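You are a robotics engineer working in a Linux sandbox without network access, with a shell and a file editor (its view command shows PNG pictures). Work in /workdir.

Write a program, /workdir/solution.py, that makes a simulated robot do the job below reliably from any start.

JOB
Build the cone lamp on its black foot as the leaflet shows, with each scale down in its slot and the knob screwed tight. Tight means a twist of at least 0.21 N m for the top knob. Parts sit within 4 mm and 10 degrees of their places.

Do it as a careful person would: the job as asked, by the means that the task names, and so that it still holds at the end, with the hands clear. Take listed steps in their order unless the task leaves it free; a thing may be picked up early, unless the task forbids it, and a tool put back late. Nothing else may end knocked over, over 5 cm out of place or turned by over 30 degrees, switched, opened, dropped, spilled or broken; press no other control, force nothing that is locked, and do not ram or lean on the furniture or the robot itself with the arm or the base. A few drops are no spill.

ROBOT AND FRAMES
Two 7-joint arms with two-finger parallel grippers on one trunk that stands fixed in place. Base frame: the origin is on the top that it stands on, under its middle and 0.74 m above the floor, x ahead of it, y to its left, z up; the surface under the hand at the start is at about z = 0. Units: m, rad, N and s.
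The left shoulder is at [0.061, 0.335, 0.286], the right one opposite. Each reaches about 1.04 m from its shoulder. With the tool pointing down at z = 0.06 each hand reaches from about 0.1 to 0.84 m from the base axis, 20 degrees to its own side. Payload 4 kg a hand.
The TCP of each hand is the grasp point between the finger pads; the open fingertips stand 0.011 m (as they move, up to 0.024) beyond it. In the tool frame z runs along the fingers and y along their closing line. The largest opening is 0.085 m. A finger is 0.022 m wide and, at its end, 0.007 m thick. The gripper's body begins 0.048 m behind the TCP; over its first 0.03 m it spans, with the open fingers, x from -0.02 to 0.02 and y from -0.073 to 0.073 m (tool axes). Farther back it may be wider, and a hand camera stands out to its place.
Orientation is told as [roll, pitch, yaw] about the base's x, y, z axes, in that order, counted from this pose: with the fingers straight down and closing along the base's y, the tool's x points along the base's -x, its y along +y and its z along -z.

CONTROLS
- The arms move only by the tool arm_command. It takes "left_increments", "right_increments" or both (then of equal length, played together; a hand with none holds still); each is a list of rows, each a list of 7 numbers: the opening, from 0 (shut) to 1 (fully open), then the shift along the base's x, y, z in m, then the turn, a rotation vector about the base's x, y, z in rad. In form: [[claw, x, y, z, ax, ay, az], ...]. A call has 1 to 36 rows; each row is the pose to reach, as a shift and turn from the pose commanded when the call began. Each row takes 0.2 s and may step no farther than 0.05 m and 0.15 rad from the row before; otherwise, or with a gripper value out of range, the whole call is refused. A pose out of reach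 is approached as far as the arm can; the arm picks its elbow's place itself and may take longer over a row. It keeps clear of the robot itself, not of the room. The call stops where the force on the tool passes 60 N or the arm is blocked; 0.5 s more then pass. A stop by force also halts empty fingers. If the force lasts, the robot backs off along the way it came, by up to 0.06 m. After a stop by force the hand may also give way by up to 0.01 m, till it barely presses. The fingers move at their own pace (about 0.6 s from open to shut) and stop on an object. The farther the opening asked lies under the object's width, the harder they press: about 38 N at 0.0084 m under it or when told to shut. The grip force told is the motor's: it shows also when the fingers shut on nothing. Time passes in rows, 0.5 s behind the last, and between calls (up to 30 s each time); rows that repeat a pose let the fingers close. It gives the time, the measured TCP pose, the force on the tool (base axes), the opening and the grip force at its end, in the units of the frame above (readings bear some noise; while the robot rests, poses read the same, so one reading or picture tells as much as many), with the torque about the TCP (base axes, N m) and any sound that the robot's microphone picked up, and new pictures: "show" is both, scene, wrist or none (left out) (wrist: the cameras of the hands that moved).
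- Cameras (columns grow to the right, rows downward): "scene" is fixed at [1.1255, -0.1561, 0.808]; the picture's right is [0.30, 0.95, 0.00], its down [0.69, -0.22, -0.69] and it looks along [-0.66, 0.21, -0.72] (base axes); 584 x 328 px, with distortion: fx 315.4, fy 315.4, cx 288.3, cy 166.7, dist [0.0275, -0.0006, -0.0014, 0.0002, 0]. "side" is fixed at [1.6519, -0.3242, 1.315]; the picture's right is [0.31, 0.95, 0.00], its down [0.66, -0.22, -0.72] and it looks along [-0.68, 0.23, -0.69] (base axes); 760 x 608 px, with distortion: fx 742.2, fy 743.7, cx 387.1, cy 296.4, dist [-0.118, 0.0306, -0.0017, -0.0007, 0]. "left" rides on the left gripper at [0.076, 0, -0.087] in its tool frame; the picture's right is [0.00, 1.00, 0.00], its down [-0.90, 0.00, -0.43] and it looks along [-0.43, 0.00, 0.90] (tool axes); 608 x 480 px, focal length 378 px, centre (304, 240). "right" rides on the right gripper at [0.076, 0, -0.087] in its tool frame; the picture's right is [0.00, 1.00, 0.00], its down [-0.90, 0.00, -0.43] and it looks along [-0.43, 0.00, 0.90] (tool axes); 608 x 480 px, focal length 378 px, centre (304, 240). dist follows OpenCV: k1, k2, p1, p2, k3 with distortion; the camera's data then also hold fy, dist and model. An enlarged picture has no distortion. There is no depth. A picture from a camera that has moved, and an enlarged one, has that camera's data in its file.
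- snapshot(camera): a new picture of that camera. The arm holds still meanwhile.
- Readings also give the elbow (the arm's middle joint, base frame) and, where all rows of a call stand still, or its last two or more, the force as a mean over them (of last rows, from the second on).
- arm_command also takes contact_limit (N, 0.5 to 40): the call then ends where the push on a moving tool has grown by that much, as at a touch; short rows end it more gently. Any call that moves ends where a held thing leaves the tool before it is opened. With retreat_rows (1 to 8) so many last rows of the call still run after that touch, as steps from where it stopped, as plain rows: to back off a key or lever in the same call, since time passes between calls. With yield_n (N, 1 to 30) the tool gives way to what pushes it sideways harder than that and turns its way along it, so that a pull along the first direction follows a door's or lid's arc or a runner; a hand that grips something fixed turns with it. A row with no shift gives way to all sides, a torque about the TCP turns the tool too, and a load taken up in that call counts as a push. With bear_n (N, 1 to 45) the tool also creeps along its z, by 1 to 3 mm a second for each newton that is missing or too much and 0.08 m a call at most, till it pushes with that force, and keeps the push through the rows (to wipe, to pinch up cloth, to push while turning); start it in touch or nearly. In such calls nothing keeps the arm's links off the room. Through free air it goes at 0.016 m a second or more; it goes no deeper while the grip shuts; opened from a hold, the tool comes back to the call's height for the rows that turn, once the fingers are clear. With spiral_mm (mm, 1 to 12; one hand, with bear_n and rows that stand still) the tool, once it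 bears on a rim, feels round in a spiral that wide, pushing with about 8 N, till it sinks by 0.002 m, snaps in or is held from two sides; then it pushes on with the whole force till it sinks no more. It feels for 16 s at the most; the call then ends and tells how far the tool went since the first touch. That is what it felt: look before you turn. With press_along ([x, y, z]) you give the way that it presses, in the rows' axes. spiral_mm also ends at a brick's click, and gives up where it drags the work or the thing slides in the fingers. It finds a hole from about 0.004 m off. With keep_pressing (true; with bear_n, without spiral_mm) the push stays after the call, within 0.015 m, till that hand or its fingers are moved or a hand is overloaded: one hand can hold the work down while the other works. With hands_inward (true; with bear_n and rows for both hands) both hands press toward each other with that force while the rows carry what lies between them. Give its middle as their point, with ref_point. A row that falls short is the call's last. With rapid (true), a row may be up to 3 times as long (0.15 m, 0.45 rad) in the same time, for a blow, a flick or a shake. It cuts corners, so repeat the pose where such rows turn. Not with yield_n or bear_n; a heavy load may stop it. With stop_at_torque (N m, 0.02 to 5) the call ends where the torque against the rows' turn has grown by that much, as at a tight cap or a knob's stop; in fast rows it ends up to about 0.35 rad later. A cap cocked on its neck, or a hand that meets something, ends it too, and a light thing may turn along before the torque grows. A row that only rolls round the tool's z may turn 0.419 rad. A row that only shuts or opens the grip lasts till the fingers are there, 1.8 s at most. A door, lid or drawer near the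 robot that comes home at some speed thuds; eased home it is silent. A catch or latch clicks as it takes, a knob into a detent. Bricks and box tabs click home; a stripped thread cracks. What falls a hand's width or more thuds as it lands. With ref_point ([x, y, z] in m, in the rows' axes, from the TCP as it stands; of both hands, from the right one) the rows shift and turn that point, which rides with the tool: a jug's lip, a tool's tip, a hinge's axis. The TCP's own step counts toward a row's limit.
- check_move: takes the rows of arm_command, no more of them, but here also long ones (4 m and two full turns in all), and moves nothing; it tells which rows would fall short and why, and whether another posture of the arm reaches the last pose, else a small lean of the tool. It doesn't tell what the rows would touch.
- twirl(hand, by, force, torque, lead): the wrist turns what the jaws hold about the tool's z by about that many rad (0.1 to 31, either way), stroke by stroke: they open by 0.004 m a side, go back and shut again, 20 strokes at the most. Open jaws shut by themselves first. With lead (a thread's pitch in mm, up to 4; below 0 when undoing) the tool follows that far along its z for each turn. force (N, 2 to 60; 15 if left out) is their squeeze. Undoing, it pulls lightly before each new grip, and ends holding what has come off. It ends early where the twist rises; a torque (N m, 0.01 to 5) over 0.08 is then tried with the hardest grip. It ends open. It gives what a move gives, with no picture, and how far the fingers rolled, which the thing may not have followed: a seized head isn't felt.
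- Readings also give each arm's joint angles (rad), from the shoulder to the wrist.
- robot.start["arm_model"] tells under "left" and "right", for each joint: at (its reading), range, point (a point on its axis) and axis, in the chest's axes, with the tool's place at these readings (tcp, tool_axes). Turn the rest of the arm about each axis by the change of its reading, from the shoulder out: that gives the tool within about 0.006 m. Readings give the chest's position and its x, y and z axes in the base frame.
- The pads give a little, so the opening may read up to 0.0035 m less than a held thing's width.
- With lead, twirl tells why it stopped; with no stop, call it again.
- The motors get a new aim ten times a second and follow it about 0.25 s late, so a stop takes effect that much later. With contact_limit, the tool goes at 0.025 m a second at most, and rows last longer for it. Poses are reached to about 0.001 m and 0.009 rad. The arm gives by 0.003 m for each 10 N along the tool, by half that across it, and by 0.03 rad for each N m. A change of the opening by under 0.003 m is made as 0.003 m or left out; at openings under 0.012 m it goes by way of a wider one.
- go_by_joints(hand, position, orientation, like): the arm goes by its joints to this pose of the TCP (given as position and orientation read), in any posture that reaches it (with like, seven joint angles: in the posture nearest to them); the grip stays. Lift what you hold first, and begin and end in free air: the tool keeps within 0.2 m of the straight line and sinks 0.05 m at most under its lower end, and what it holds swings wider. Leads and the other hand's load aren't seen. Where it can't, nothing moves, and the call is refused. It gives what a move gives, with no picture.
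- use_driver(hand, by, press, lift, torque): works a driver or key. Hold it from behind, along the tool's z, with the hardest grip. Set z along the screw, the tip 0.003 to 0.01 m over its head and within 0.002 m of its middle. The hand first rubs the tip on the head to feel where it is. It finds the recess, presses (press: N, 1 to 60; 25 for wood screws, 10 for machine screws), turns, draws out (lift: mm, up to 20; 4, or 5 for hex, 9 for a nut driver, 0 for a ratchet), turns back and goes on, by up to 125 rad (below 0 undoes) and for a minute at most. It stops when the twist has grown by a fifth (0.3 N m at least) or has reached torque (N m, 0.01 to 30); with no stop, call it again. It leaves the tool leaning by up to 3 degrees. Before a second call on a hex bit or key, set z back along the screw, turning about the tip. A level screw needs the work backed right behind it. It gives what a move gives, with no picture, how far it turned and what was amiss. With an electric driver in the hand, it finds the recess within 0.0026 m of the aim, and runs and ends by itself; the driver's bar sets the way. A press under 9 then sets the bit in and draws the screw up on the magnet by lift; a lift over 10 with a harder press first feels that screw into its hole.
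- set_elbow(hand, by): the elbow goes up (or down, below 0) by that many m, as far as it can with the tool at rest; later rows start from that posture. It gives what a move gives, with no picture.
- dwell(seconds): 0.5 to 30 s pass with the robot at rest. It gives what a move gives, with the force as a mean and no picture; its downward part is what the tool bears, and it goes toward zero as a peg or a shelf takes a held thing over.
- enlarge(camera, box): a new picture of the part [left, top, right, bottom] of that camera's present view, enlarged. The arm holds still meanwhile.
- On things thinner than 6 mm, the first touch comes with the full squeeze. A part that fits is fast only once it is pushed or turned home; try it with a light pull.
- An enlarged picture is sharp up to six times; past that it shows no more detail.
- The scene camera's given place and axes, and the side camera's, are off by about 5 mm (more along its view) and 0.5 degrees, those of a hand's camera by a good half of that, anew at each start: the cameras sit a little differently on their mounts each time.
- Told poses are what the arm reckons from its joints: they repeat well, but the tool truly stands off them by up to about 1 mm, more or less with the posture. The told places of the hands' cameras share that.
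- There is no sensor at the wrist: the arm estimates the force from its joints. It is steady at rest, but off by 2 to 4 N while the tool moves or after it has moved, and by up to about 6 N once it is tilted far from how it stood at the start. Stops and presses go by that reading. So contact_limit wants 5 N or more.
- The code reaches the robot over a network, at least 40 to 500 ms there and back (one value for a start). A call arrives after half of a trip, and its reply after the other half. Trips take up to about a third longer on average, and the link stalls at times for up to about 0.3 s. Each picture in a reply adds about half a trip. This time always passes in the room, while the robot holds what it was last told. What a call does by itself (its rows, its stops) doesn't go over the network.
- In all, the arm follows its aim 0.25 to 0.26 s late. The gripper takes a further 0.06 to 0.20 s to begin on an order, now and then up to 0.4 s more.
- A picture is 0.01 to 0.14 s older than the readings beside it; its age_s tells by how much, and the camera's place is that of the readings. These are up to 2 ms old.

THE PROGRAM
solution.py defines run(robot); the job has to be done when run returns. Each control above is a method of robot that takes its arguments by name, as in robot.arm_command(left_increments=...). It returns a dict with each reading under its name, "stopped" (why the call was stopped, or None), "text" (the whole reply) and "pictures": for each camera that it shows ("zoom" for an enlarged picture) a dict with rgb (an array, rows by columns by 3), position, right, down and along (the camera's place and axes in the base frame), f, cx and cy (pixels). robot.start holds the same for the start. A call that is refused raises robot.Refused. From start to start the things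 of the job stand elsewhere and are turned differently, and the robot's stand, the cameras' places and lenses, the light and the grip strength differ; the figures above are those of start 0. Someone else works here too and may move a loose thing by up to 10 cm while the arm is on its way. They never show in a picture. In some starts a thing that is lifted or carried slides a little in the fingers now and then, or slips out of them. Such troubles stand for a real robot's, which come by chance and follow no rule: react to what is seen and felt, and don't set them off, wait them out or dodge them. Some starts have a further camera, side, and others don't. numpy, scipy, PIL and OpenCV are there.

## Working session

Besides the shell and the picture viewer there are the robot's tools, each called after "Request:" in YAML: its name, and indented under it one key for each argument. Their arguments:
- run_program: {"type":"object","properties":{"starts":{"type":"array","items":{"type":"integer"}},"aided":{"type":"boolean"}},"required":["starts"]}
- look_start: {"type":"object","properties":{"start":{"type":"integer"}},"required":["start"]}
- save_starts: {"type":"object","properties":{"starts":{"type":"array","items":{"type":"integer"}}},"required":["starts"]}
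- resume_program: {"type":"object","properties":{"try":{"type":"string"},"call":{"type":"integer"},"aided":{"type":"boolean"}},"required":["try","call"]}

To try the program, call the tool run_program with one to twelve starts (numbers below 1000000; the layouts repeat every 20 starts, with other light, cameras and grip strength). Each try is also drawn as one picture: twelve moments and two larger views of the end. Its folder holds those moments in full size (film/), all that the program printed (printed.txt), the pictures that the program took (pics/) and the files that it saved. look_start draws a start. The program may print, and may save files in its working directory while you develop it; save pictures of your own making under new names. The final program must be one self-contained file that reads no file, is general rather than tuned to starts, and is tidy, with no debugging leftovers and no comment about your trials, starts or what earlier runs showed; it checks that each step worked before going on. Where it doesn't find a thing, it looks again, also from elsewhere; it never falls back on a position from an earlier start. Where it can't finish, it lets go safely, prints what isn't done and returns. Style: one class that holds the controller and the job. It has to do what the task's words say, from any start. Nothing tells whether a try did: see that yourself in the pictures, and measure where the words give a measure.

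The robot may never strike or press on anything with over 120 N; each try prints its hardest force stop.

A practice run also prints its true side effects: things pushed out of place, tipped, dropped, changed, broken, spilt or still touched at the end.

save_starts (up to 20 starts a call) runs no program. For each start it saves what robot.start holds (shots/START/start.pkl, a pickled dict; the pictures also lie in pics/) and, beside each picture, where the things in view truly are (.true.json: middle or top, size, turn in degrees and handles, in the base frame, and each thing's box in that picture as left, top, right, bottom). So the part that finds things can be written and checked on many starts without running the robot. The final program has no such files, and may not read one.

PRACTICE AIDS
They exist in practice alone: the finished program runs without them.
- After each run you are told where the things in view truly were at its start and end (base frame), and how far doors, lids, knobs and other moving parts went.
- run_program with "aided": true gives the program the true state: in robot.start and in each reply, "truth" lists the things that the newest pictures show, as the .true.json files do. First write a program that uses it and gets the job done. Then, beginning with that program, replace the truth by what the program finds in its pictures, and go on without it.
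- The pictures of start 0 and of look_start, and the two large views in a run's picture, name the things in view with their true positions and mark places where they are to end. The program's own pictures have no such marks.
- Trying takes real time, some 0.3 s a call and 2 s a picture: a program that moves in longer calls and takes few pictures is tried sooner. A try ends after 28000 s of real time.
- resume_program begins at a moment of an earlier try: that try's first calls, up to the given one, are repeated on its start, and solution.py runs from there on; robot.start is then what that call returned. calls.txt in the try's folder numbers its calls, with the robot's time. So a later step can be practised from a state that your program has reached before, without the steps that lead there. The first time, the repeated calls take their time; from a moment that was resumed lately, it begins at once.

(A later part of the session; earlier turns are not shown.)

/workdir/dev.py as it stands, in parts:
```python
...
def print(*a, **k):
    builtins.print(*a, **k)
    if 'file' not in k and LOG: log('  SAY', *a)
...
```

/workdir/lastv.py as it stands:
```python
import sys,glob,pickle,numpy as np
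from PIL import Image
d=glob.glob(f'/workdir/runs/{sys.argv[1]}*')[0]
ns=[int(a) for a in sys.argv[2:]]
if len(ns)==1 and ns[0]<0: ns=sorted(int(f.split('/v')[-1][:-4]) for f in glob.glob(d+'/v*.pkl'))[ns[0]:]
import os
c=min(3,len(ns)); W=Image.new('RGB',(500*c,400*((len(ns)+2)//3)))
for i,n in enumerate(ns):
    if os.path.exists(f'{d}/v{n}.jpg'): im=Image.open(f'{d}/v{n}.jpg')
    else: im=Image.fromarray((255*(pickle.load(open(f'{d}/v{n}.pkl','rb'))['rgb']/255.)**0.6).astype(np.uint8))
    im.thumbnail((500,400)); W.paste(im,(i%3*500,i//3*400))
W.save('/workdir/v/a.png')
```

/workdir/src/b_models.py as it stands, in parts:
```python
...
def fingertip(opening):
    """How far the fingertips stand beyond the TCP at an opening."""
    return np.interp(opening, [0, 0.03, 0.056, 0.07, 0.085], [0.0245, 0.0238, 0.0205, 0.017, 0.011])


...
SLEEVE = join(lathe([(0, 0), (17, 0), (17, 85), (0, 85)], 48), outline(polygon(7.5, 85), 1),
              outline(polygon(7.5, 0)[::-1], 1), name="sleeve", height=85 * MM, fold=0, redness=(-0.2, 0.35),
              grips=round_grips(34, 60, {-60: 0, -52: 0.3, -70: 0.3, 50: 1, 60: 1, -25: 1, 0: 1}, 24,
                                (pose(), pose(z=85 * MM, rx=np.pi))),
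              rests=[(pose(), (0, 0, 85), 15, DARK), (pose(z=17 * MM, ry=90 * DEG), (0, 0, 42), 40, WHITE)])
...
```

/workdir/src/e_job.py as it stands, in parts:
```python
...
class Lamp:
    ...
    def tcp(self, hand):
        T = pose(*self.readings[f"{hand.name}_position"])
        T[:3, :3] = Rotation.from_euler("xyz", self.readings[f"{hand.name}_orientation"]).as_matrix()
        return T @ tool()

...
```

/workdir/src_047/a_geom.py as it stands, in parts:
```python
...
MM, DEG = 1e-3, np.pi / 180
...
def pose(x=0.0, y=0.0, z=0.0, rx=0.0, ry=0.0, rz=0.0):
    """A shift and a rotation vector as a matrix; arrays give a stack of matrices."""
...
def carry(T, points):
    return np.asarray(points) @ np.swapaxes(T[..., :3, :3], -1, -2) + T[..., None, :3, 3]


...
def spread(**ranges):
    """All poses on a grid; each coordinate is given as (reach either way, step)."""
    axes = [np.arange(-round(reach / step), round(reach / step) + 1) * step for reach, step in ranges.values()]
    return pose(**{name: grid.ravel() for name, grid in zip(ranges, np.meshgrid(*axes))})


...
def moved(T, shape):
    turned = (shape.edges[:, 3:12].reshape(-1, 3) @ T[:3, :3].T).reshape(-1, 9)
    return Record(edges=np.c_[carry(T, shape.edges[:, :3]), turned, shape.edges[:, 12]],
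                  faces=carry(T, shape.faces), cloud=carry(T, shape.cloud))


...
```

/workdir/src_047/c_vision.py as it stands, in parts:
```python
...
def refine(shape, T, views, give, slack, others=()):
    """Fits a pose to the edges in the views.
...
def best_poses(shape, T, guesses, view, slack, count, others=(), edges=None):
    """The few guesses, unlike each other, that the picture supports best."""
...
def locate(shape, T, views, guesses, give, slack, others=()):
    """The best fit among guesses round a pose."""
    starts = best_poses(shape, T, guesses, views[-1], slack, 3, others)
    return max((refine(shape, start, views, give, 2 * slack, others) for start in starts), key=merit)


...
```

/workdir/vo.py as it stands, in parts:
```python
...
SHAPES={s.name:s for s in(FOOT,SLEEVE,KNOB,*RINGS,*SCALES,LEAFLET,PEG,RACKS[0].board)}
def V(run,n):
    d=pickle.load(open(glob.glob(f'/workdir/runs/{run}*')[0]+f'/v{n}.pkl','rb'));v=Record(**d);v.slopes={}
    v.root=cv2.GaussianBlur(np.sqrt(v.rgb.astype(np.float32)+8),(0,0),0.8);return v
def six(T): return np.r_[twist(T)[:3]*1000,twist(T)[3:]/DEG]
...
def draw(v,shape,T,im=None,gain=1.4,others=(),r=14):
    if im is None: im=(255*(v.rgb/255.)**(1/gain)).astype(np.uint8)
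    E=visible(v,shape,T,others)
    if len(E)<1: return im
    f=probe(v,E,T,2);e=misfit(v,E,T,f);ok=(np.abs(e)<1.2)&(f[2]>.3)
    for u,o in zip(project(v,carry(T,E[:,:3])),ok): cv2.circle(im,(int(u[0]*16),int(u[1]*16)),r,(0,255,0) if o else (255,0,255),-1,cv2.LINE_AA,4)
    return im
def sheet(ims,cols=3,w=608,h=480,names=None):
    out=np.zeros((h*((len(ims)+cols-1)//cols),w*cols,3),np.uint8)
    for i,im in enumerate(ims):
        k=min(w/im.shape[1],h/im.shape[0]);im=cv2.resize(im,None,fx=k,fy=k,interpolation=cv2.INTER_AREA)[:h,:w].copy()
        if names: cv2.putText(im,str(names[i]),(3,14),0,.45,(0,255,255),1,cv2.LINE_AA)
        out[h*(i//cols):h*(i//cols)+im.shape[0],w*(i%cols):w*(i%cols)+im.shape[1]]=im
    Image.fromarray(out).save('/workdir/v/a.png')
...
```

```bash
cd /workdir && ls runs/050_start125/ && cat runs/050_start125/printed.txt | head -40; grep -v "arm_command\|enlarge\|snapshot" runs/050_start125/log.txt | cut -c1-200 | head -70
```

```text
calls.txt
film
film.png
joints.txt
log.txt
pics
printed.txt
solution.py
state162.pkl
state195.pkl
state230.pkl
state263.pkl
state294.pkl
state329.pkl
state362.pkl
state72.pkl
v1.jpg
v1.pkl
v10.pkl
v11.pkl
v12.pkl
v13.pkl
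v14.pkl
v15.jpg
v15.pkl
v16.jpg
v16.pkl
v17.jpg
v17.pkl
v18.jpg
v18.pkl
v19.jpg
v19.pkl
v2.jpg
v2.pkl
v20.jpg
v20.pkl
v21.jpg
v21.pkl
v22.jpg
v22.pkl
v23.jpg
v23.pkl
v24.jpg
v24.pkl
v25.jpg
v25.pkl
v26.jpg
v26.pkl
v27.jpg
v27.pkl
v28.jpg
v28.pkl
v29.jpg
v29.pkl
v3.jpg
v3.pkl
v30.jpg
v30.pkl
v31.jpg
v31.pkl
v32.jpg
v32.pkl
v33.jpg
v33.pkl
v34.jpg
v34.pkl
v35.jpg
v35.pkl
v36.jpg
v36.pkl
v37.jpg
v37.pkl
v38.jpg
v38.pkl
v39.jpg
v39.pkl
v4.pkl
v40.jpg
v40.pkl
v41.jpg
v41.pkl
v42.jpg
v42.pkl
v43.jpg
v43.pkl
v44.jpg
v44.pkl
v45.jpg
v45.pkl
v46.jpg
v46.pkl
v47.jpg
v47.pkl
v48.jpg
v48.pkl
v49.jpg
v49.pkl
v5.pkl
v50.jpg
v50.pkl
v51.jpg
v51.pkl
v52.jpg
v52.pkl
v53.jpg
v53.pkl
v54.jpg
v54.pkl
v55.jpg
v55.pkl
v56.jpg
v56.pkl
v57.jpg
v57.pkl
v58.jpg
v58.pkl
v59.jpg
v59.pkl
v6.pkl
v60.jpg
v60.pkl
v61.jpg
v61.pkl
v62.jpg
v62.pkl
v7.pkl
v8.pkl
v9.jpg
v9.pkl
survey  #0 t=0 cpu=0
    detect foot v3 [445.2 -27.4  -1.3] yaw -0.0 lean 0.0 share 0.61 n 510
  cal right mount [ 0.7 -0.6  2.6 -0.1 -0.1 -2.9] post [439.3 -28.9   0. ] yaw -15.0 lean 0.0
  cal left mount [ 3.1  2.4  3.6 -4.6  2.9  2.7] post [438.9 -28.    0. ] yaw -15.1 lean 0.0
    detect rack of large scales v15 [ 697.8 -230.7  101.9] yaw 134.9 lean 0.2 share 0.66 n 894
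    refine rack of large scales v15 [-0.  -0.   0.1 -0.  -0.2  0. ] share 0.66 n 895
    refine rack of large scales v15 [ 0.3 -0.   0.4 -0.  -0.1  0.1] share 0.45 n 857
    refine rack of large scales v15 [ 0.2 -0.1  0.4 -0.1 -0.1  0. ] share 0.48 n 789
    detect rack of medium scales v15 [237.1 230.5 100.6] yaw 135.0 lean 0.3 share 0.73 n 844
    refine rack of medium scales v15 [ 0.   0.  -0.2 -0.1 -0.1 -0. ] share 0.73 n 842
    refine rack of medium scales v15 [ 0.2 -0.1 -0.3 -0.1 -0.1  0.1] share 0.54 n 825
    refine rack of medium scales v15 [ 0.1  0.3 -0.3 -0.1 -0.1  0.1] share 0.59 n 682
    detect rack of small scales v15 [332.8 134.5 102.3] yaw -45.0 lean 0.1 share 0.68 n 1240
    refine rack of small scales v15 [-0.  0. -0. -0.  0.  0.] share 0.68 n 1240
    refine rack of small scales v15 [ 0.1  0.   0.1 -0.  -0.   0.1] share 0.53 n 987
    refine rack of small scales v15 [ 0.   0.1 -0.1 -0.   0.  -0.1] share 0.51 n 1223
    detect large ring v15 [619.  -28.6  10. ] yaw 42.3 lean 0.7 share 0.84 n 1719
    detect medium ring v15 [ 522.4 -204.7    9. ] yaw 51.4 lean 0.6 share 0.81 n 1724
    detect small ring v15 [490.   79.3  10. ] yaw 9.8 lean 0.3 share 0.86 n 863
    detect sleeve v15 [736.4 114.5  18.6] yaw 131.4 lean 90.6 share 0.66 n 610
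    detect knob v15 [324.2 -18.4   6.7] yaw -3.2 lean 9.8 share 0.72 n 463
clear_round_foot  #72 t=107 cpu=17
   plan medium ring at [ 522.4 -204.7    9. ] yaw 51.4 lean 0.6: right cost 0.1 tool lean 24 lift [ 0.  0. 45.] posture [ 0.6  0.8 -2.2]
   plan small ring at [490.   79.3  10. ] yaw 9.8 lean 0.3: left cost 2.2 tool lean 20 lift [ 5.7 16.2 57.5] posture [-0.5  0.7 -1.1]
   plan knob at [324.2 -18.4   6.7] yaw -3.2 lean 9.8: left cost 56.0 tool lean 10 lift [ 0.  0. 45.] posture [0.3 0.6 2.5]
set_aside knob #72 t=107 cpu=20
   plan knob at [324.2 -18.4   6.7] yaw -3.2 lean 9.8: left cost 0.4 tool lean 10 lift [ 0.  0. 45.] posture [ 0.3  0.6 -0.8]
    locate knob v16 [-3.  -2.1  4.7 -4.5  8.7  3.6] share 0.80 n 119
    locate knob v17 [0.1 0.4 0.2 0.1 0.2 0.6] share 0.61 n 125
    feel #85 True off [-0.5 -0.2  0.1] F [-1.6  1.1  0.5] M [-1.1 -0.2 -1.4]
    grip False w 42.7 f 0.0 F [-1.8  1.7 -0.9]
    locate knob v18 [ 5.7 -4.8 -0.5 -0.2  0.6 -0.4] share 0.02 n 128
search knob #94 t=167 cpu=24
    refine knob v19 [-0.   1.5  0.  -0.1  0.  -0.3] share 0.02 n 96
    detect knob v19 [347.4  97.5  13.8] yaw 126.0 lean 74.7 share 0.51 n 57
    tumbled knob v23 [359.  65.   8.] [-14.  -4.   4.] weight 0.52 share 0.73 n 372
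    refine knob v23 [ 0.1  2.3 -1.2 -0.3 -0.1 -0.7] share 0.04 n 478
    detect knob v23 [357.7  64.    7.7] yaw 8.8 lean 2.5 share 0.73 n 372
    refine knob v27 [-1.7 -0.7  0.7 -0.9  2.2 -0.3] share 0.59 n 312
    locate knob v24 [ 0.   1.9  2.5 -0.1 -0.7  0.3] share 0.99 n 41
    locate knob v25 [-0.2 -0.1  3.1 -0.4 -0.3  0.4] share 0.87 n 89
    locate knob v26 [ 0.3 -0.4  0.6 -0.2  0.1  0.5] share 0.92 n 133
    locate knob v27 [-1.3 -0.8 -1.4 -0.7  0.7  0.5] share 0.91 n 48
   proof knob [356.1  63.    8.4] yaw 8.5 lean 0.4 kit [[-123.3  -34.2    8.4]] moved 2.0 0.82
  SAY Trying again: there is no way to bring the knob to its place.
clear_round_foot  #162 t=295 cpu=44
   plan medium ring at [ 522.4 -204.7    9. ] yaw 51.4 lean 0.6: right cost 0.1 tool lean 24 lift [ 0.  0. 45.] posture [ 0.6  0.8 -2.2]
   plan small ring at [490.   79.3  10. ] yaw 9.8 lean 0.3: left cost 2.2 tool lean 20 lift [ 5.7 16.2 57.5] posture [-0.5  0.7 -1.1]
   plan knob at [356.1  63.    8.4] yaw 8.5 lean 0.4: left cost 91.8 tool lean 70 lift [58.8 46.5 12. ] posture [-0.8  1.6  2.8]
set_aside knob #162 t=295 cpu=47
   plan knob at [356.1  63.    8.4] yaw 8.5 lean 0.4: right cost 66.0 tool lean 20 lift [  9.  -15.1  57.4] posture [ 0.6  0.6 -1.9]
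drag knob #162 t=295 cpu=48
   drags knob kit [[-123.3  -34.2    8.4]] cost 119.4 left hooked False way [0. 0. 0.] lean 0
search knob #162 t=295 cpu=53
    refine knob v28 [ 0.1  0.9 -6.2 -0.1  0.3  0.2] share 0.98 n 77
    detect knob v28 [356.4  63.4  -0.5] yaw 10.5 lean 0.5 share 0.98 n 78
    refine knob v32 [-0.7 -0.4  8.8  0.8  0.2 -1.3] share 0.64 n 301
    locate knob v29 [ 1.5 -1.2 -1.5 -0.   0.1 -0.1] share 1.00 n 38
    locate knob v30 [-0.1 -0.   3.3 -0.3 -0.4 -0.2] share 0.86 n 86
    locate knob v31 [ 0.4 -0.4  0.8 -0.  -0.   0.1] share 0.94 n 133
    locate knob v32 [-1.8 -2.2 -3.  -1.   0.7 -0.3] share 0.91 n 48
   proof knob [355.8  63.    8.3] yaw 9.2 lean 0.4 kit [[-123.6  -34.4    8.3]] moved 8.8 0.82
  SAY Trying again: there is no way to bring the knob to its place.
clear_round_foot  #195 t=364 cpu=54
   plan medium ring at [ 522.4 -204.7    9. ] yaw 51.4 lean 0.6: right cost 0.1 tool lean 24 lift [ 0.  0. 45.] posture [ 0.6  0.8 -2.2]
   plan small ring at [490.   79.3  10. ] yaw 9.8 lean 0.3: left cost 2.2 tool lean 20 lift [ 5.7 16.2 57.5] posture [-0.5  0.7 -1.1]
   plan knob at [355.8  63.    8.3] yaw 9.2 lean 0.4: left cost 90.1 tool lean 70 lift [58.3 47.2 12. ] posture [-0.8  1.6  2.8]
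set_aside knob #195 t=364 cpu=58
   plan knob at [355.8  63.    8.3] yaw 9.2 lean 0.4: right cost 65.7 tool lean 20 lift [  9.2 -14.9  57.4] posture [ 0.6  0.7 -1.9]
drag knob #195 t=364 cpu=59
```

```bash
cd /workdir && python lastv.py 050_start125 19 20 21 22 23 24
```

```text
(no output)
```

View /workdir/v/a.png

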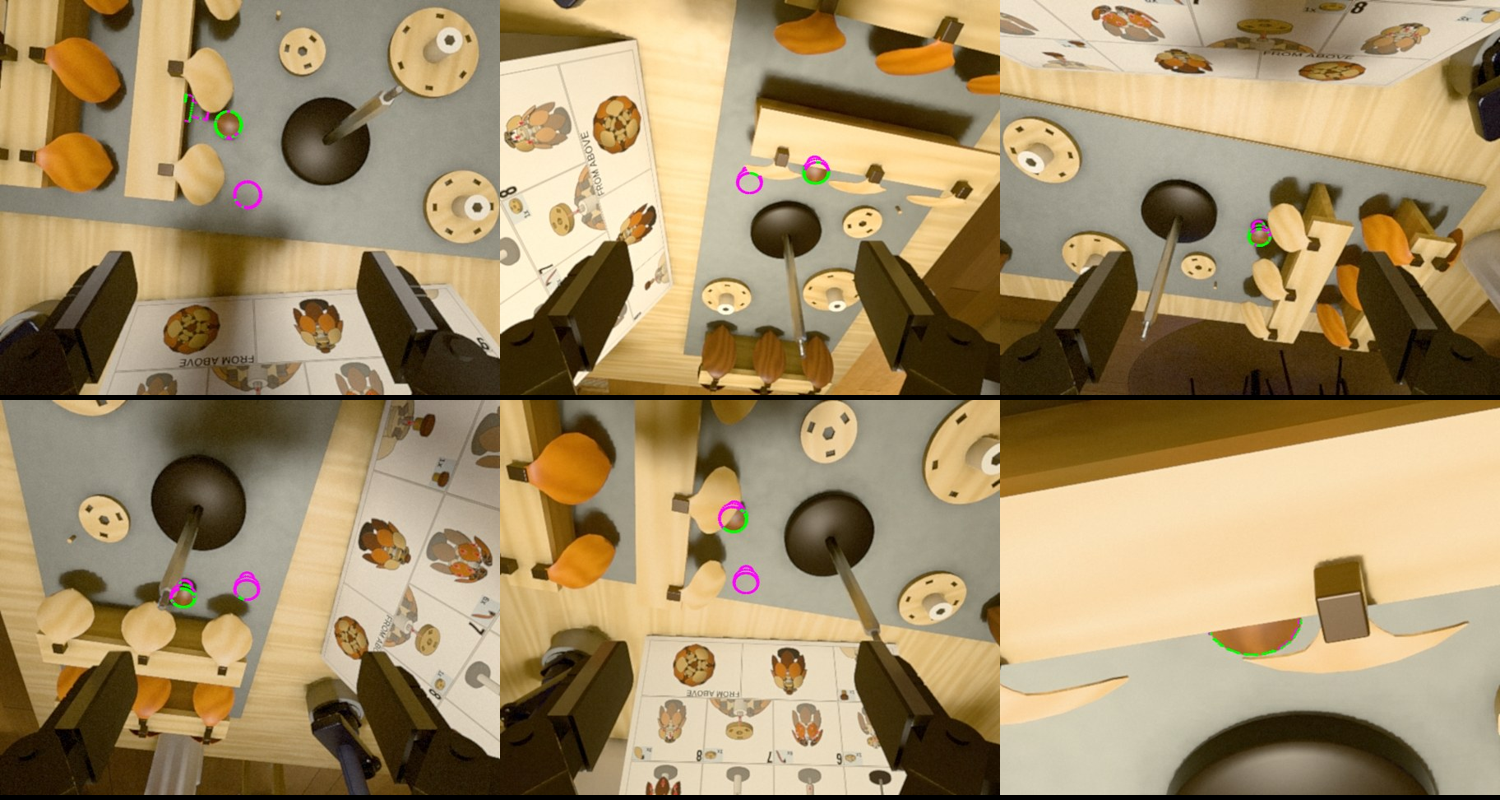

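```bash
cd /workdir && for s in 123 136 128; do echo "== $s"; n=$(grep -n "^DROP" runs/050_start$s/log.txt | tail -1 | cut -d: -f1); tail -n +$((n-4)) runs/050_start$s/log.txt | cut -c1-150 | head -34; done
```

```text
== 123
    feel #765 True off [0.1 0.1 0.8] F [-1.4  1.9  0.9] M [-0.3 -1.3 -0.6]
    locate small ring v111 [-0.5 -0.6  0.4 -0.1  0.   0.1] share 0.72 n 167
    refine held v112 [-0.5  0.2  0.3 -0.1  0.4  0. ] share 0.78 n 111
    locate held v112 [ 0.6  0.1 -0.5 -0.3 -7.9 -0. ] share 0.61 n 106
DROP knob [439.1 -29.  232. ] yaw 75.2 lean 0.3 kit [[  0.6 -39.9 232. ]]
  SAY Trying again: the knob slipped out of the fingers.
set_knob  #774 t=1492 cpu=81
search knob #774 t=1492 cpu=81
    refine knob v113 [-0.  0. -0. -0.  0. -0.] share 0.00 n 0
    refine knob v113 [-0.1 -0.4 -0.1  0.  -0.   0. ] share 0.00 n 20
    detect knob v113 [393.1 133.4  20.6] yaw 134.0 lean 66.1 share 0.52 n 115
    tumbled knob v117 [0. 0. 0.] [0. 0. 0.] weight 0.00 share 0.00 n 0
    refine knob v117 [-0.  0. -0. -0.  0. -0.] share 0.00 n 0
    refine knob v117 [ 1.3 -0.1  1.4  0.3  0.4 -0.1] share 0.12 n 133
    detect knob v117 [862.3  90.2  12.3] yaw -89.5 lean 73.1 share 0.49 n 78
    tumbled knob v117 [278.  99.  20.] [119.  66. 170.] weight 0.37 share 0.58 n 267
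    refine knob v117 [-0.  0. -0. -0.  0. -0.] share 0.00 n 0
    refine knob v117 [ 1.3 -0.1  1.4  0.3  0.4 -0.1] share 0.12 n 133
    detect knob v117 [862.3  90.2  12.3] yaw -89.5 lean 73.1 share 0.49 n 78
    refine knob v121 [ 2.7  0.1  0.8 -2.7 10.2 -0. ] share 0.24 n 77
    locate knob v118 [ 5.4 -0.4 -1.2 -0.   0.2  0. ] share 0.05 n 72
    locate knob v119 [-0.  0.  0.  0.  0.  0.] share 0.00 n 0
    locate knob v120 [-2.4 -2.6 -0.  -0.1  0.3 -0. ] share 0.79 n 19
    locate knob v121 [-0.  0.  0.  0.  0.  0.] share 0.00 n 0
   proof knob [278.   99.3  17.5] yaw 123.1 lean 123.9 kit [[-204.1  -62.8   17.5]] moved 2.8 0.12
    refine knob v125 [ 5.7 -1.4 -3.   2.3  4.8 -0.2] share 0.28 n 149
    locate knob v122 [ 3.2  0.7 -3.4 -0.  -0.5  0. ] share 0.06 n 70
    locate knob v123 [-0.6 -1.3 -2.  -0.  -0.   0. ] share 0.00 n 0
    locate knob v124 [-4.1 -0.5  0.1 -0.2 -0.3  0. ] share 0.56 n 79
    locate knob v125 [ 0.6  0.6  4.6 -0.  -0.   0. ] share 0.00 n 0
   proof knob [351.2 176.8  20.4] yaw 122.5 lean 124.2 kit [[-207.    43.8   20.4]] moved 6.6 0.22
    tumbled knob v128 [404. 215.  35.] [ 168.   58. -151.] weight 0.33 share 0.42 n 518
    refine knob v128 [-0.  0. -0. -0.  0. -0.] share 0.00 n 0
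    refine knob v128 [ 2.2 -4.7  3.6  1.2 -2.6 -1.8] share 0.09 n 348
== 136
    refine held v125 [ 0.1 -0.   0.2 -0.3 -0.3  0. ] share 0.54 n 188
    locate held v125 [ 0.1 -0.   0.3 -0.3 -0.3  0. ] share 0.54 n 188
    refine small ring v125 [-0.  0. -0.  0.  0. -0.] share 0.54 n 188
    locate small ring v125 [-0.   0.  -0.   0.   0.   0.2] share 0.54 n 188
DROP small ring [438.6 -28.4 231.6] yaw 14.4 lean 0.1 kit [[  0.7 -39.9 231.6]]
  SAY Trying again: the small ring slipped out of the fingers.
thread small ring #865 t=1448 cpu=110
search small ring #865 t=1448 cpu=110
    refine small ring v126 [ 0.  0.  0. -0. -0. -0.] share 0.00 n 0
    refine small ring v126 [-1.8  4.7  0.  -0.1 -0.1  2.2] share 0.03 n 204
    detect small ring v126 [0. 0. 0.] yaw 0.0 lean 0.0 share 0.00 n 0
    tumbled small ring v130 [0. 0. 0.] [0. 0. 0.] weight 0.00 share 0.00 n 0
    refine small ring v130 [ 0.  0.  0. -0. -0. -0.] share 0.00 n 0
    refine small ring v130 [  0.9  -2.6  -5.8  -1.   -0.4 -12.5] share 0.05 n 629
    detect small ring v130 [290.2  38.5  -0.2] yaw 70.1 lean 6.7 share 0.31 n 450
    tumbled small ring v130 [664.  16.  24.] [66. 62. 19.] weight 0.23 share 0.30 n 559
    refine small ring v130 [ 0.  0.  0. -0. -0. -0.] share 0.00 n 0
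    refine small ring v130 [  0.9  -2.6  -5.8  -1.   -0.4 -12.5] share 0.05 n 629
    detect small ring v130 [290.2  38.5  -0.2] yaw 70.1 lean 6.7 share 0.31 n 450
    tumbled small ring v133 [0. 0. 0.] [0. 0. 0.] weight 0.00 share 0.00 n 0
    refine small ring v133 [ 0.  0.  0. -0. -0. -0.] share 0.00 n 0
    refine small ring v133 [ 1.3 -2.4 -6.1 -1.3  0.1 -6.2] share 0.03 n 1232
    detect small ring v133 [289.4  41.5   3. ] yaw 56.7 lean 7.5 share 0.30 n 590
    tumbled small ring v137 [589. 125.  27.] [ 115.   51. -115.] weight 0.21 share 0.23 n 1382
    refine small ring v137 [ 0.  0.  0. -0. -0. -0.] share 0.00 n 0
    refine small ring v137 [ 2.5 -1.7 -7.6  0.3 -1.  24.6] share 0.03 n 2038
    detect small ring v137 [289.3  41.3   3.1] yaw 56.4 lean 6.8 share 0.30 n 896
  SAY Trying again: the small ring was not found.
thread small ring #941 t=1603 cpu=201
search small ring #941 t=1603 cpu=201
    refine small ring v138 [ 0.  0.  0. -0. -0. -0.] share 0.00 n 0
    refine small ring v138 [-2.1  4.4  0.  -0.1 -0.1  2.1] share 0.03 n 204
    detect small ring v138 [300.9  89.9   3.2] yaw 31.0 lean 1.6 share 0.16 n 91
    tumbled small ring v142 [617.  63.  26.] [-26.  37. -60.] weight 0.26 share 0.33 n 573
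== 128
    locate medium scale v50 [ 1.2  0.   0.8 -0.1 -1.  -0.1] share 0.78 n 110
    feel #335 True off [-0.1  0.3 -0.7] F [-0.5 -1.7  0.7] M [ 1.8 -0.1  1. ]
    grip True w 12.1 f 29.4 F [-0.7 -1.4  0.8]
    feel #337 True off [0.4 0.5 0. ] F [ 0.5 -2.1 -1.1] M [3.1 1.1 0.4]
DROP medium scale [472.9 -37.8 310.6] yaw -14.7 lean 0.2 kit [[ 30.9 -22.2 310.6]]
      #341 arm_command  ['heard: thud']
  SAY Trying again: the medium scale slipped out of the fingers.
insert_scale medium ring #342 t=530 cpu=33
retrieve medium scale #342 t=530 cpu=33
search medium scale #342 t=530 cpu=33
    refine medium scale v51 [ 5.9  0.7  0.6  1.4 -0.  -3. ] share 0.90 n 34
    refine medium scale v51 [-0.  0.  0.  0.  0. -0.] share 0.00 n 0
    detect medium scale v51 [0. 0. 0.] yaw 0.0 lean 0.0 share 0.00 n 0
    tumbled medium scale v55 [490. -74.  50.] [-31.  39.  12.] weight 0.23 share 0.36 n 249
    refine medium scale v55 [  1.8   5.1  12.1   1.6  -2.1 -13.6] share 0.32 n 127
    refine medium scale v55 [ 2.2 -0.4 -1.6 -1.4  1.1 -2.8] share 0.07 n 69
    detect medium scale v55 [0. 0. 0.] yaw 0.0 lean 0.0 share 0.00 n 0
    tumbled medium scale v55 [ 312. -117.   24.] [-176.  -24.  -82.] weight 0.28 share 0.43 n 271
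    refine medium scale v55 [  1.8   5.1  12.1   1.6  -2.1 -13.6] share 0.32 n 127
    refine medium scale v55 [ 2.2 -0.4 -1.6 -1.4  1.1 -2.8] share 0.07 n 69
    detect medium scale v55 [0. 0. 0.] yaw 0.0 lean 0.0 share 0.00 n 0
    refine medium scale v59 [-4.3 -0.3  3.6 -0.3 -1.   2.2] share 0.12 n 183
    locate medium scale v56 [-2.7 -0.9  2.6 -0.1 -0.1 -0.1] share 0.00 n 52
    locate medium scale v57 [-0.  0.  0.  0.  0. -0.] share 0.00 n 0
    locate medium scale v58 [ 4.7 -1.4  2.8 -0.2 -1.7 -0.9] share 0.09 n 45
    locate medium scale v59 [-3.4 -1.9 -1.8  2.3 -0.5 -5.5] share 0.42 n 96
   proof medium scale [ 317.  -120.    22.6] yaw -174.2 lean 83.1 kit [[ -21.1 -190.5   22.6]] moved 5.7 0.15
    tumbled medium scale v62 [496. -43.  71.] [15. 13. 28.] weight 0.33 share 0.44 n 447
    refine medium scale v62 [ 2.7 -2.8  4.  -3.2  2.3  4.8] share 0.28 n 228
    refine medium scale v62 [ 5.   0.8  0.8 -0.7  1.3 -1.3] share 0.09 n 219
    detect medium scale v62 [0. 0. 0.] yaw 0.0 lean 0.0 share 0.00 n 0
    refine medium scale v66 [-2.4 -0.1  3.2  0.5 -1.8 -0.6] share 0.29 n 201
    locate medium scale v63 [ 0.1 -3.8  0.4  0.2 -0.  -3.3] share 0.45 n 53
    locate medium scale v64 [-2.  -0.2 -3.9 -0.  -0.   0. ] share 0.00 n 0
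```

```bash
cd /workdir && grep -n "def differ" -A6 src/a_geom.py; grep -n "doesn't show on the post" -B12 -A32 runs/050_start130/log.txt | cut -c1-150 | head -60; grep -n "hand_over" -A22 runs/050_start130/log.txt | cut -c1-160 | tail -26
```

```text
151:def differ(shape, A, B):
152-    """Whether a shape takes up other room in one pose than in another."""
153-    return cKDTree(carry(A, shape.cloud)).query(carry(B, shape.cloud))[0].mean() > 2 * MM
154-
155-
156-def evenly(rows, count):
157-    return rows[np.linspace(0, len(rows) - 1, min(len(rows), count)).astype(int)]
31-    feel #80 True off [0.2 0.  0.5] F [ 2.1 -0.4 -2.1] M [-2.6  2.7 -2.2]
32-    locate foot v17 [ 0.1  0.4 -0.4 -0.2 -0.1 -0. ] share 0.54 n 76
33-    refine held v18 [-0.4  0.4 -0.4  0.3 -0.4  0.5] share 0.35 n 147
34-    locate held v18 [-4.2 -0.2  4.7 -0.  15.7 -0.1] share 0.69 n 138
35-    feel #89 True off [1.3 1.4 1. ] F [3.2 1.7 3.1] M [ 4.8  1.2 -0.1]
36-    feel #91 True off [3.7 2.6 4.4] F [2.8 5.7 8.2] M [0.3 0.7 2.9]
37-    feel #92 True off [3.3 3.2 2.3] F [2.9 5.8 4.2] M [-0.2 -0.2  1.2]
38-    feel #93 True off [3.  3.  0.5] F [2.  4.4 1.4] M [1.8 0.5 1.7]
39-    feel #94 True off [4.5 4.1 4.5] F [4.  7.8 8. ] M [0.2 1.6 1.8]
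40-    feel #95 True off [3.3 3.7 0.5] F [4.7 5.2 0.3] M [0.7 1.  0.6]
41-    feel #97 True off [0.  0.4 0.2] F [1.4 1.1 0.2] M [ 0.1  3.  -2.3]
42-    locate sleeve v19 [ 1.2 -0.9  0.   0.   0.  -0. ] share 0.06 n 138
43:  SAY Trying again: the sleeve doesn't show on the post.
44-thread sleeve #100 t=179 cpu=22
45-search sleeve #100 t=179 cpu=22
46-    refine sleeve v20 [-1.4 -0.7  0.5  0.1 -0.3  0. ] share 0.15 n 57
47-    refine sleeve v20 [-0.5 -0.9 -0.1  0.2 -0.1  0. ] share 0.00 n 160
48-    refine sleeve v20 [-1.4 -0.7  0.5  0.1 -0.3  0. ] share 0.15 n 57
49-    refine sleeve v20 [ -0.2  -1.4   3.3   0.3  -0.1 -11. ] share 0.01 n 80
50-    detect sleeve v20 [268.6 215.4  19.3] yaw 127.7 lean 91.8 share 0.67 n 63
51-    tumbled sleeve v24 [463.   3.  28.] [56. -1. -0.] weight 0.57 share 0.69 n 687
52-    refine sleeve v24 [-0.2  0.3 -1.8  0.3  0.6 15.7] share 0.15 n 527
53-    refine sleeve v24 [-0.2 -0.7  1.9  1.6 -1.6  0. ] share 0.03 n 803
54-    refine sleeve v24 [-0.2  0.3 -1.8  0.3  0.6 15.7] share 0.15 n 527
55-    refine sleeve v24 [ 2.8  1.  -0.3 -0.  -0.7 -3.4] share 0.10 n 674
56-    detect sleeve v24 [346.6 415.   19.7] yaw 129.0 lean 92.0 share 0.28 n 184
57-    refine sleeve v28 [ 0.1 -0.4  0.4  0.2  0.7  1.8] share 0.54 n 594
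58-    locate sleeve v25 [-0.  -0.2 -0.2 -0.1 -0.  -0.4] share 0.92 n 150
59-    locate sleeve v26 [-1.7  1.4  0.5  0.2 -0.3  0.5] share 0.83 n 114
60-    locate sleeve v27 [-1.9  1.2  0.9  0.5 -0.1  0.5] share 0.87 n 161
61-    locate sleeve v28 [ 0.6  0.   1.3  0.1  0.2 -0.6] share 0.92 n 161
62-   proof sleeve [463.8   2.8  28.8] yaw 57.6 lean 0.2 kit [[-3.8 -0.1 28.8]] moved 0.6 0.84
63-   plan sleeve at [463.8   2.8  28.8] yaw 57.6 lean 0.2: left cost 0.4 tool lean 60 lift [ 0.  0. 45.] posture [-0.8  1.6  2.4]
64-    locate sleeve v29 [ 0.3  0.2  0.4  0.1 -0.1 -1.4] share 0.94 n 157
65-    feel #167 True off [-0.1 -0.3 -0.2] F [-1.4  0.1  4.1] M [ 5.1 -3.2  4.8]
66-    grip True w 33.9 f 28.1 F [-1.2  0.2  4.4]
67-    feel #169 True off [-0.1 -0.2  0.3] F [-0.1  0.9 -0.2] M [0.4 0.4 2.3]
68-    locate foot v30 [ 1.5 -1.  -0.4 -0.2 -0.1 -0. ] share 0.52 n 77
69-    refine held v31 [-0.3 -0.2 -0.2  0.   0.   0. ] share 0.91 n 157
70-    locate held v31 [ 1.2  0.1  5.6 -0.9 17.9 -0.3] share 0.67 n 143
71-    feel #178 True off [ 0.3 -0.2 -0.2] F [ 3.1 -1.4  1.8] M [ 3.8  3.1 -0.3]
72-    feel #180 True off [ 0.2 -0.4 -0.1] F [ 2.5 -0.1  2.1] M [ 3.9  0.7 -0.7]
73-    feel #181 True off [ 0.2 -0.4  1.2] F [2.4 0.5 5.6] M [ 3.   2.5 -0.4]
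74-    feel #182 True off [ 0.2 -0.5  0. ] F [2.8 0.  3.5] M [ 2.6  2.4 -0.4]
75-    feel #184 True off [-0.2 -0.3 -0.1] F [ 2.8 -0.5 -0.6] M [-0.1  3.  -3.4]
165:hand_over large scale #349 t=631 cpu=73
166-    locate large scale v56 [ 3.  -0.5  0.7  0.1  2.   0.8] share 0.63 n 101
167-    feel #358 True off [ 0.3 -0.1 -0.1] F [ 1.2  2.8 -2.1] M [-0.7  2.8  2.8]
168-    grip True w 66.5 f 30.7 F [ 1.3  2.6 -2. ]
169-    feel #360 True off [0.2 0.1 0.1] F [ 0.1  2.6 -2.6] M [-1.2  1.3 -1.3]
170-      #362 arm_command  ['heard: thud']
171-    refine held v57 [-0.1  0.3 -0.2  0.1 -0.4  0.1] share 0.58 n 89
172-    locate held v57 [-0.1  0.3 -0.1  0.2 -0.5  0.4] share 0.58 n 90
173-    locate large scale v58 [-1.9  1.9  0.3 -0.3 -0.9  0. ] share 0.68 n 120
174-    locate large scale v59 [ 0.  -0.1  0.1  0.  -0.  -0.1] share 0.70 n 118
175-    feel #373 True off [-0.7 -0.8 -0.1] F [ 2.   0.9 -1.1] M [-3.8  4.2 -1.1]
176-    grip True w 11.9 f 24.7 F [ 2.3  1.  -1.2]
177-stow  #376 t=679 cpu=74
178-    locate large ring v60 [ 1.  -0.4 -0.6  0.   0.   0. ] share 0.75 n 97
179-    refine held v60 [ 0.  -0.1 -0.4  0.2  0.1 -0.1] share 0.79 n 115
180-    locate held v60 [ 0.1 -0.  -0.5  0.3  0.1 -0.2] share 0.80 n 115
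181-    feel #386 True off [ 0.2 -0.1  0.3] F [-1.3  3.   2.4] M [-3.  -0.6  1.6]
182-    feel #387 True off [ 0.5 -0.7  1.7] F [-1.4  2.8  5.7] M [-2.7 -0.1  0.5]
183-    feel #388 True off [-0.   0.5  0.1] F [-0.2  2.3  2.3] M [-2.8  0.6  0.7]
184-    feel #390 True off [-0.5 -0.2  0.6] F [0.  0.8 1. ] M [-0.6  0.4  0.4]
185-insert_scale large ring #391 t=703 cpu=75
186-    locate large scale v61 [ 0.4  0.3 -0.1 -0.  -0.2 -0.2] share 0.72 n 118
187-    feel #402 True off [-0.   0.2 -0.4] F [ 0.5 -1.4 -1.4] M [1.9 1.3 1.4]
```

```bash
cd /workdir && sed -n 24,34p runs/050_start130/log.txt | cut -c1-170; python lastv.py 050_start130 16 17 18 19 31 20
```

```text
   plan small ring at [602.  124.3   6.6] yaw 19.2 lean 12.1: left cost 0.0 tool lean 12 lift [ 0.  0. 45.] posture [-0.2  1.1  2.1]
   plan knob at [488.8  88.    7.9] yaw 11.0 lean 2.0: left cost 1.2 tool lean 19 lift [ 0.  0. 45.] posture [-0.5  0.8 -1.2]
thread sleeve #72 t=113 cpu=19
   plan sleeve at [544.   33.1   9. ] yaw -7.1 lean 0.1: left cost 0.4 tool lean 60 lift [ 0.  0. 45.] posture [-1.   1.4  2.4]
    locate sleeve v16 [-0.1  0.5 -0.1 -0.   0.   3.5] share 0.83 n 157
    feel #78 True off [ 0.3 -0.1  0.5] F [ 1.3 -0.6  1.9] M [0.5 1.4 0.8]
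    grip True w 32.9 f 30.5 F [ 1.2 -0.6  2. ]
    feel #80 True off [0.2 0.  0.5] F [ 2.1 -0.4 -2.1] M [-2.6  2.7 -2.2]
    locate foot v17 [ 0.1  0.4 -0.4 -0.2 -0.1 -0. ] share 0.54 n 76
    refine held v18 [-0.4  0.4 -0.4  0.3 -0.4  0.5] share 0.35 n 147
    locate held v18 [-4.2 -0.2  4.7 -0.  15.7 -0.1] share 0.69 n 138
```

View /workdir/v/a.png

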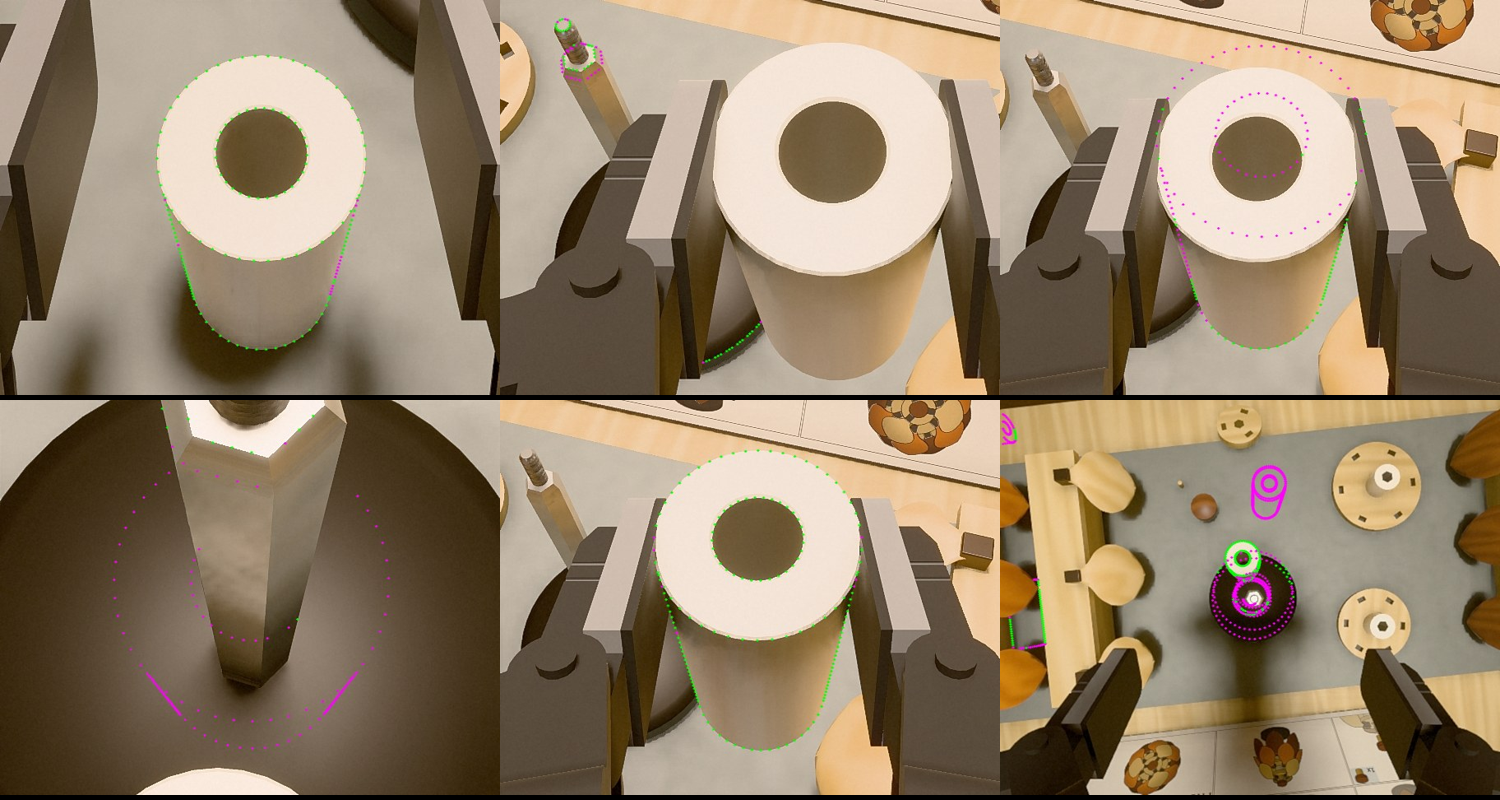

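```bash
cd /workdir; cat > t40.py <<'E'
from vo import *
ims=[]
for n in (18,31):
    v=V('050_start130',n); tcp=v.tcp; hold=v.hold
    pads=pose(z=fingertip(34*MM)-6*MM); shape=moved(inv(pads)@hold,SLEEVE); T=tcp@pads
    screens=[carry(t,SHAPES[nm].faces) for nm,t in v.things if nm!='sleeve' and nm in SHAPES]
    sunk = pose(z=np.array([0, -8, -16]) * MM)[:, None] @ T
    guesses = (sunk @ spread(x=(6 * MM, MM), z=(6 * MM, 2 * MM), ry=(.3, 0.03))).reshape(-1, 4, 4)
    for s in best_poses(shape,T,guesses,v,MM,6,screens):
        f=refine(shape,s,[v],(0.003, 0.001, 0.003, 0.02, 0.1, 0.02),2*MM,screens); print(n,six(inv(T)@s),six(inv(T)@f.T),round(f.share,2),f.count)
    f=locate(shape,T,[v],guesses,(0.003, 0.001, 0.003, 0.02, 0.1, 0.02),MM,screens); ims.append(draw(v,shape,f.T,others=screens,r=25))
    g=(sunk @ spread(x=(6 * MM, MM), z=(6 * MM, 2 * MM))).reshape(-1, 4, 4)
    f=locate(shape,T,[v],g,(0.003, 0.001, 0.003, 0.02, 0.1, 0.02),MM,screens); ims.append(draw(v,shape,f.T,others=screens,r=25));print('noswing',six(inv(T)@f.T),f.share,f.count, (f.T-T)[:3,3]*1000)
sheet(ims,4,400,400)
E
python t40.py
```

```text
18 [-5.   -0.    4.   -0.   12.03  0.  ] [-4.89 -0.19  5.39  0.06 15.71 -0.19] 0.68 138
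18 [-6.94  0.05  5.99 -0.   10.31  0.  ] [-4.67 -0.15  4.57 -0.1  14.98 -0.05] 0.6 142
18 [-2.    0.    0.   -0.   12.03  0.  ] [-4.24 -0.21  4.73 -0.01 15.71 -0.14] 0.69 138
18 [-4.    0.    2.   -0.   10.31  0.  ] [-5.34 -0.28  3.5   0.12  9.16  0.2 ] 0.39 147
18 [-8.94  0.05  7.99 -0.   12.03  0.  ] [-5.1  -0.14  5.61  0.02 15.72 -0.26] 0.66 138
18 [-6.    0.    2.   -0.    1.72  0.  ] [-4.71 -0.22 -0.15 -0.07  1.69  0.05] 0.9 150
noswing [-4.74 -0.22 -0.12 -0.1   1.68  0.07] 0.8973293794915336 150 [ 1.45  2.01 -4.04]
31 [ 0.    0.    4.    0.   13.75  0.  ] [ 1.17  0.06  5.62 -0.93 17.93 -0.28] 0.67 143
31 [-1.94 -0.    5.99  0.   12.03  0.  ] [ 0.84 -0.43  5.07  0.69 17.4   0.62] 0.26 146
31 [-2.94 -0.    7.99  0.   13.75  0.  ] [-0.29 -0.38  7.15  0.58 17.85  0.21] 0.59 143
31 [ 1.    0.    2.    0.   12.03  0.  ] [ 0.82 -0.17  3.61 -0.05 11.99 -0.03] 0.33 152
31 [-1.94 -0.    1.99  0.    0.   -0.  ] [-0.3  -0.17 -0.17  0.03  0.04 -0.  ] 0.91 157
31 [-0.  0.  0.  0.  0. -0.] [-0.3  -0.17 -0.18  0.02  0.04 -0.  ] 0.91 157
noswing [-0.31 -0.17 -0.17  0.04  0.04 -0.01] 0.916675647521576 157 [ 0.3   0.17 -0.18]
```

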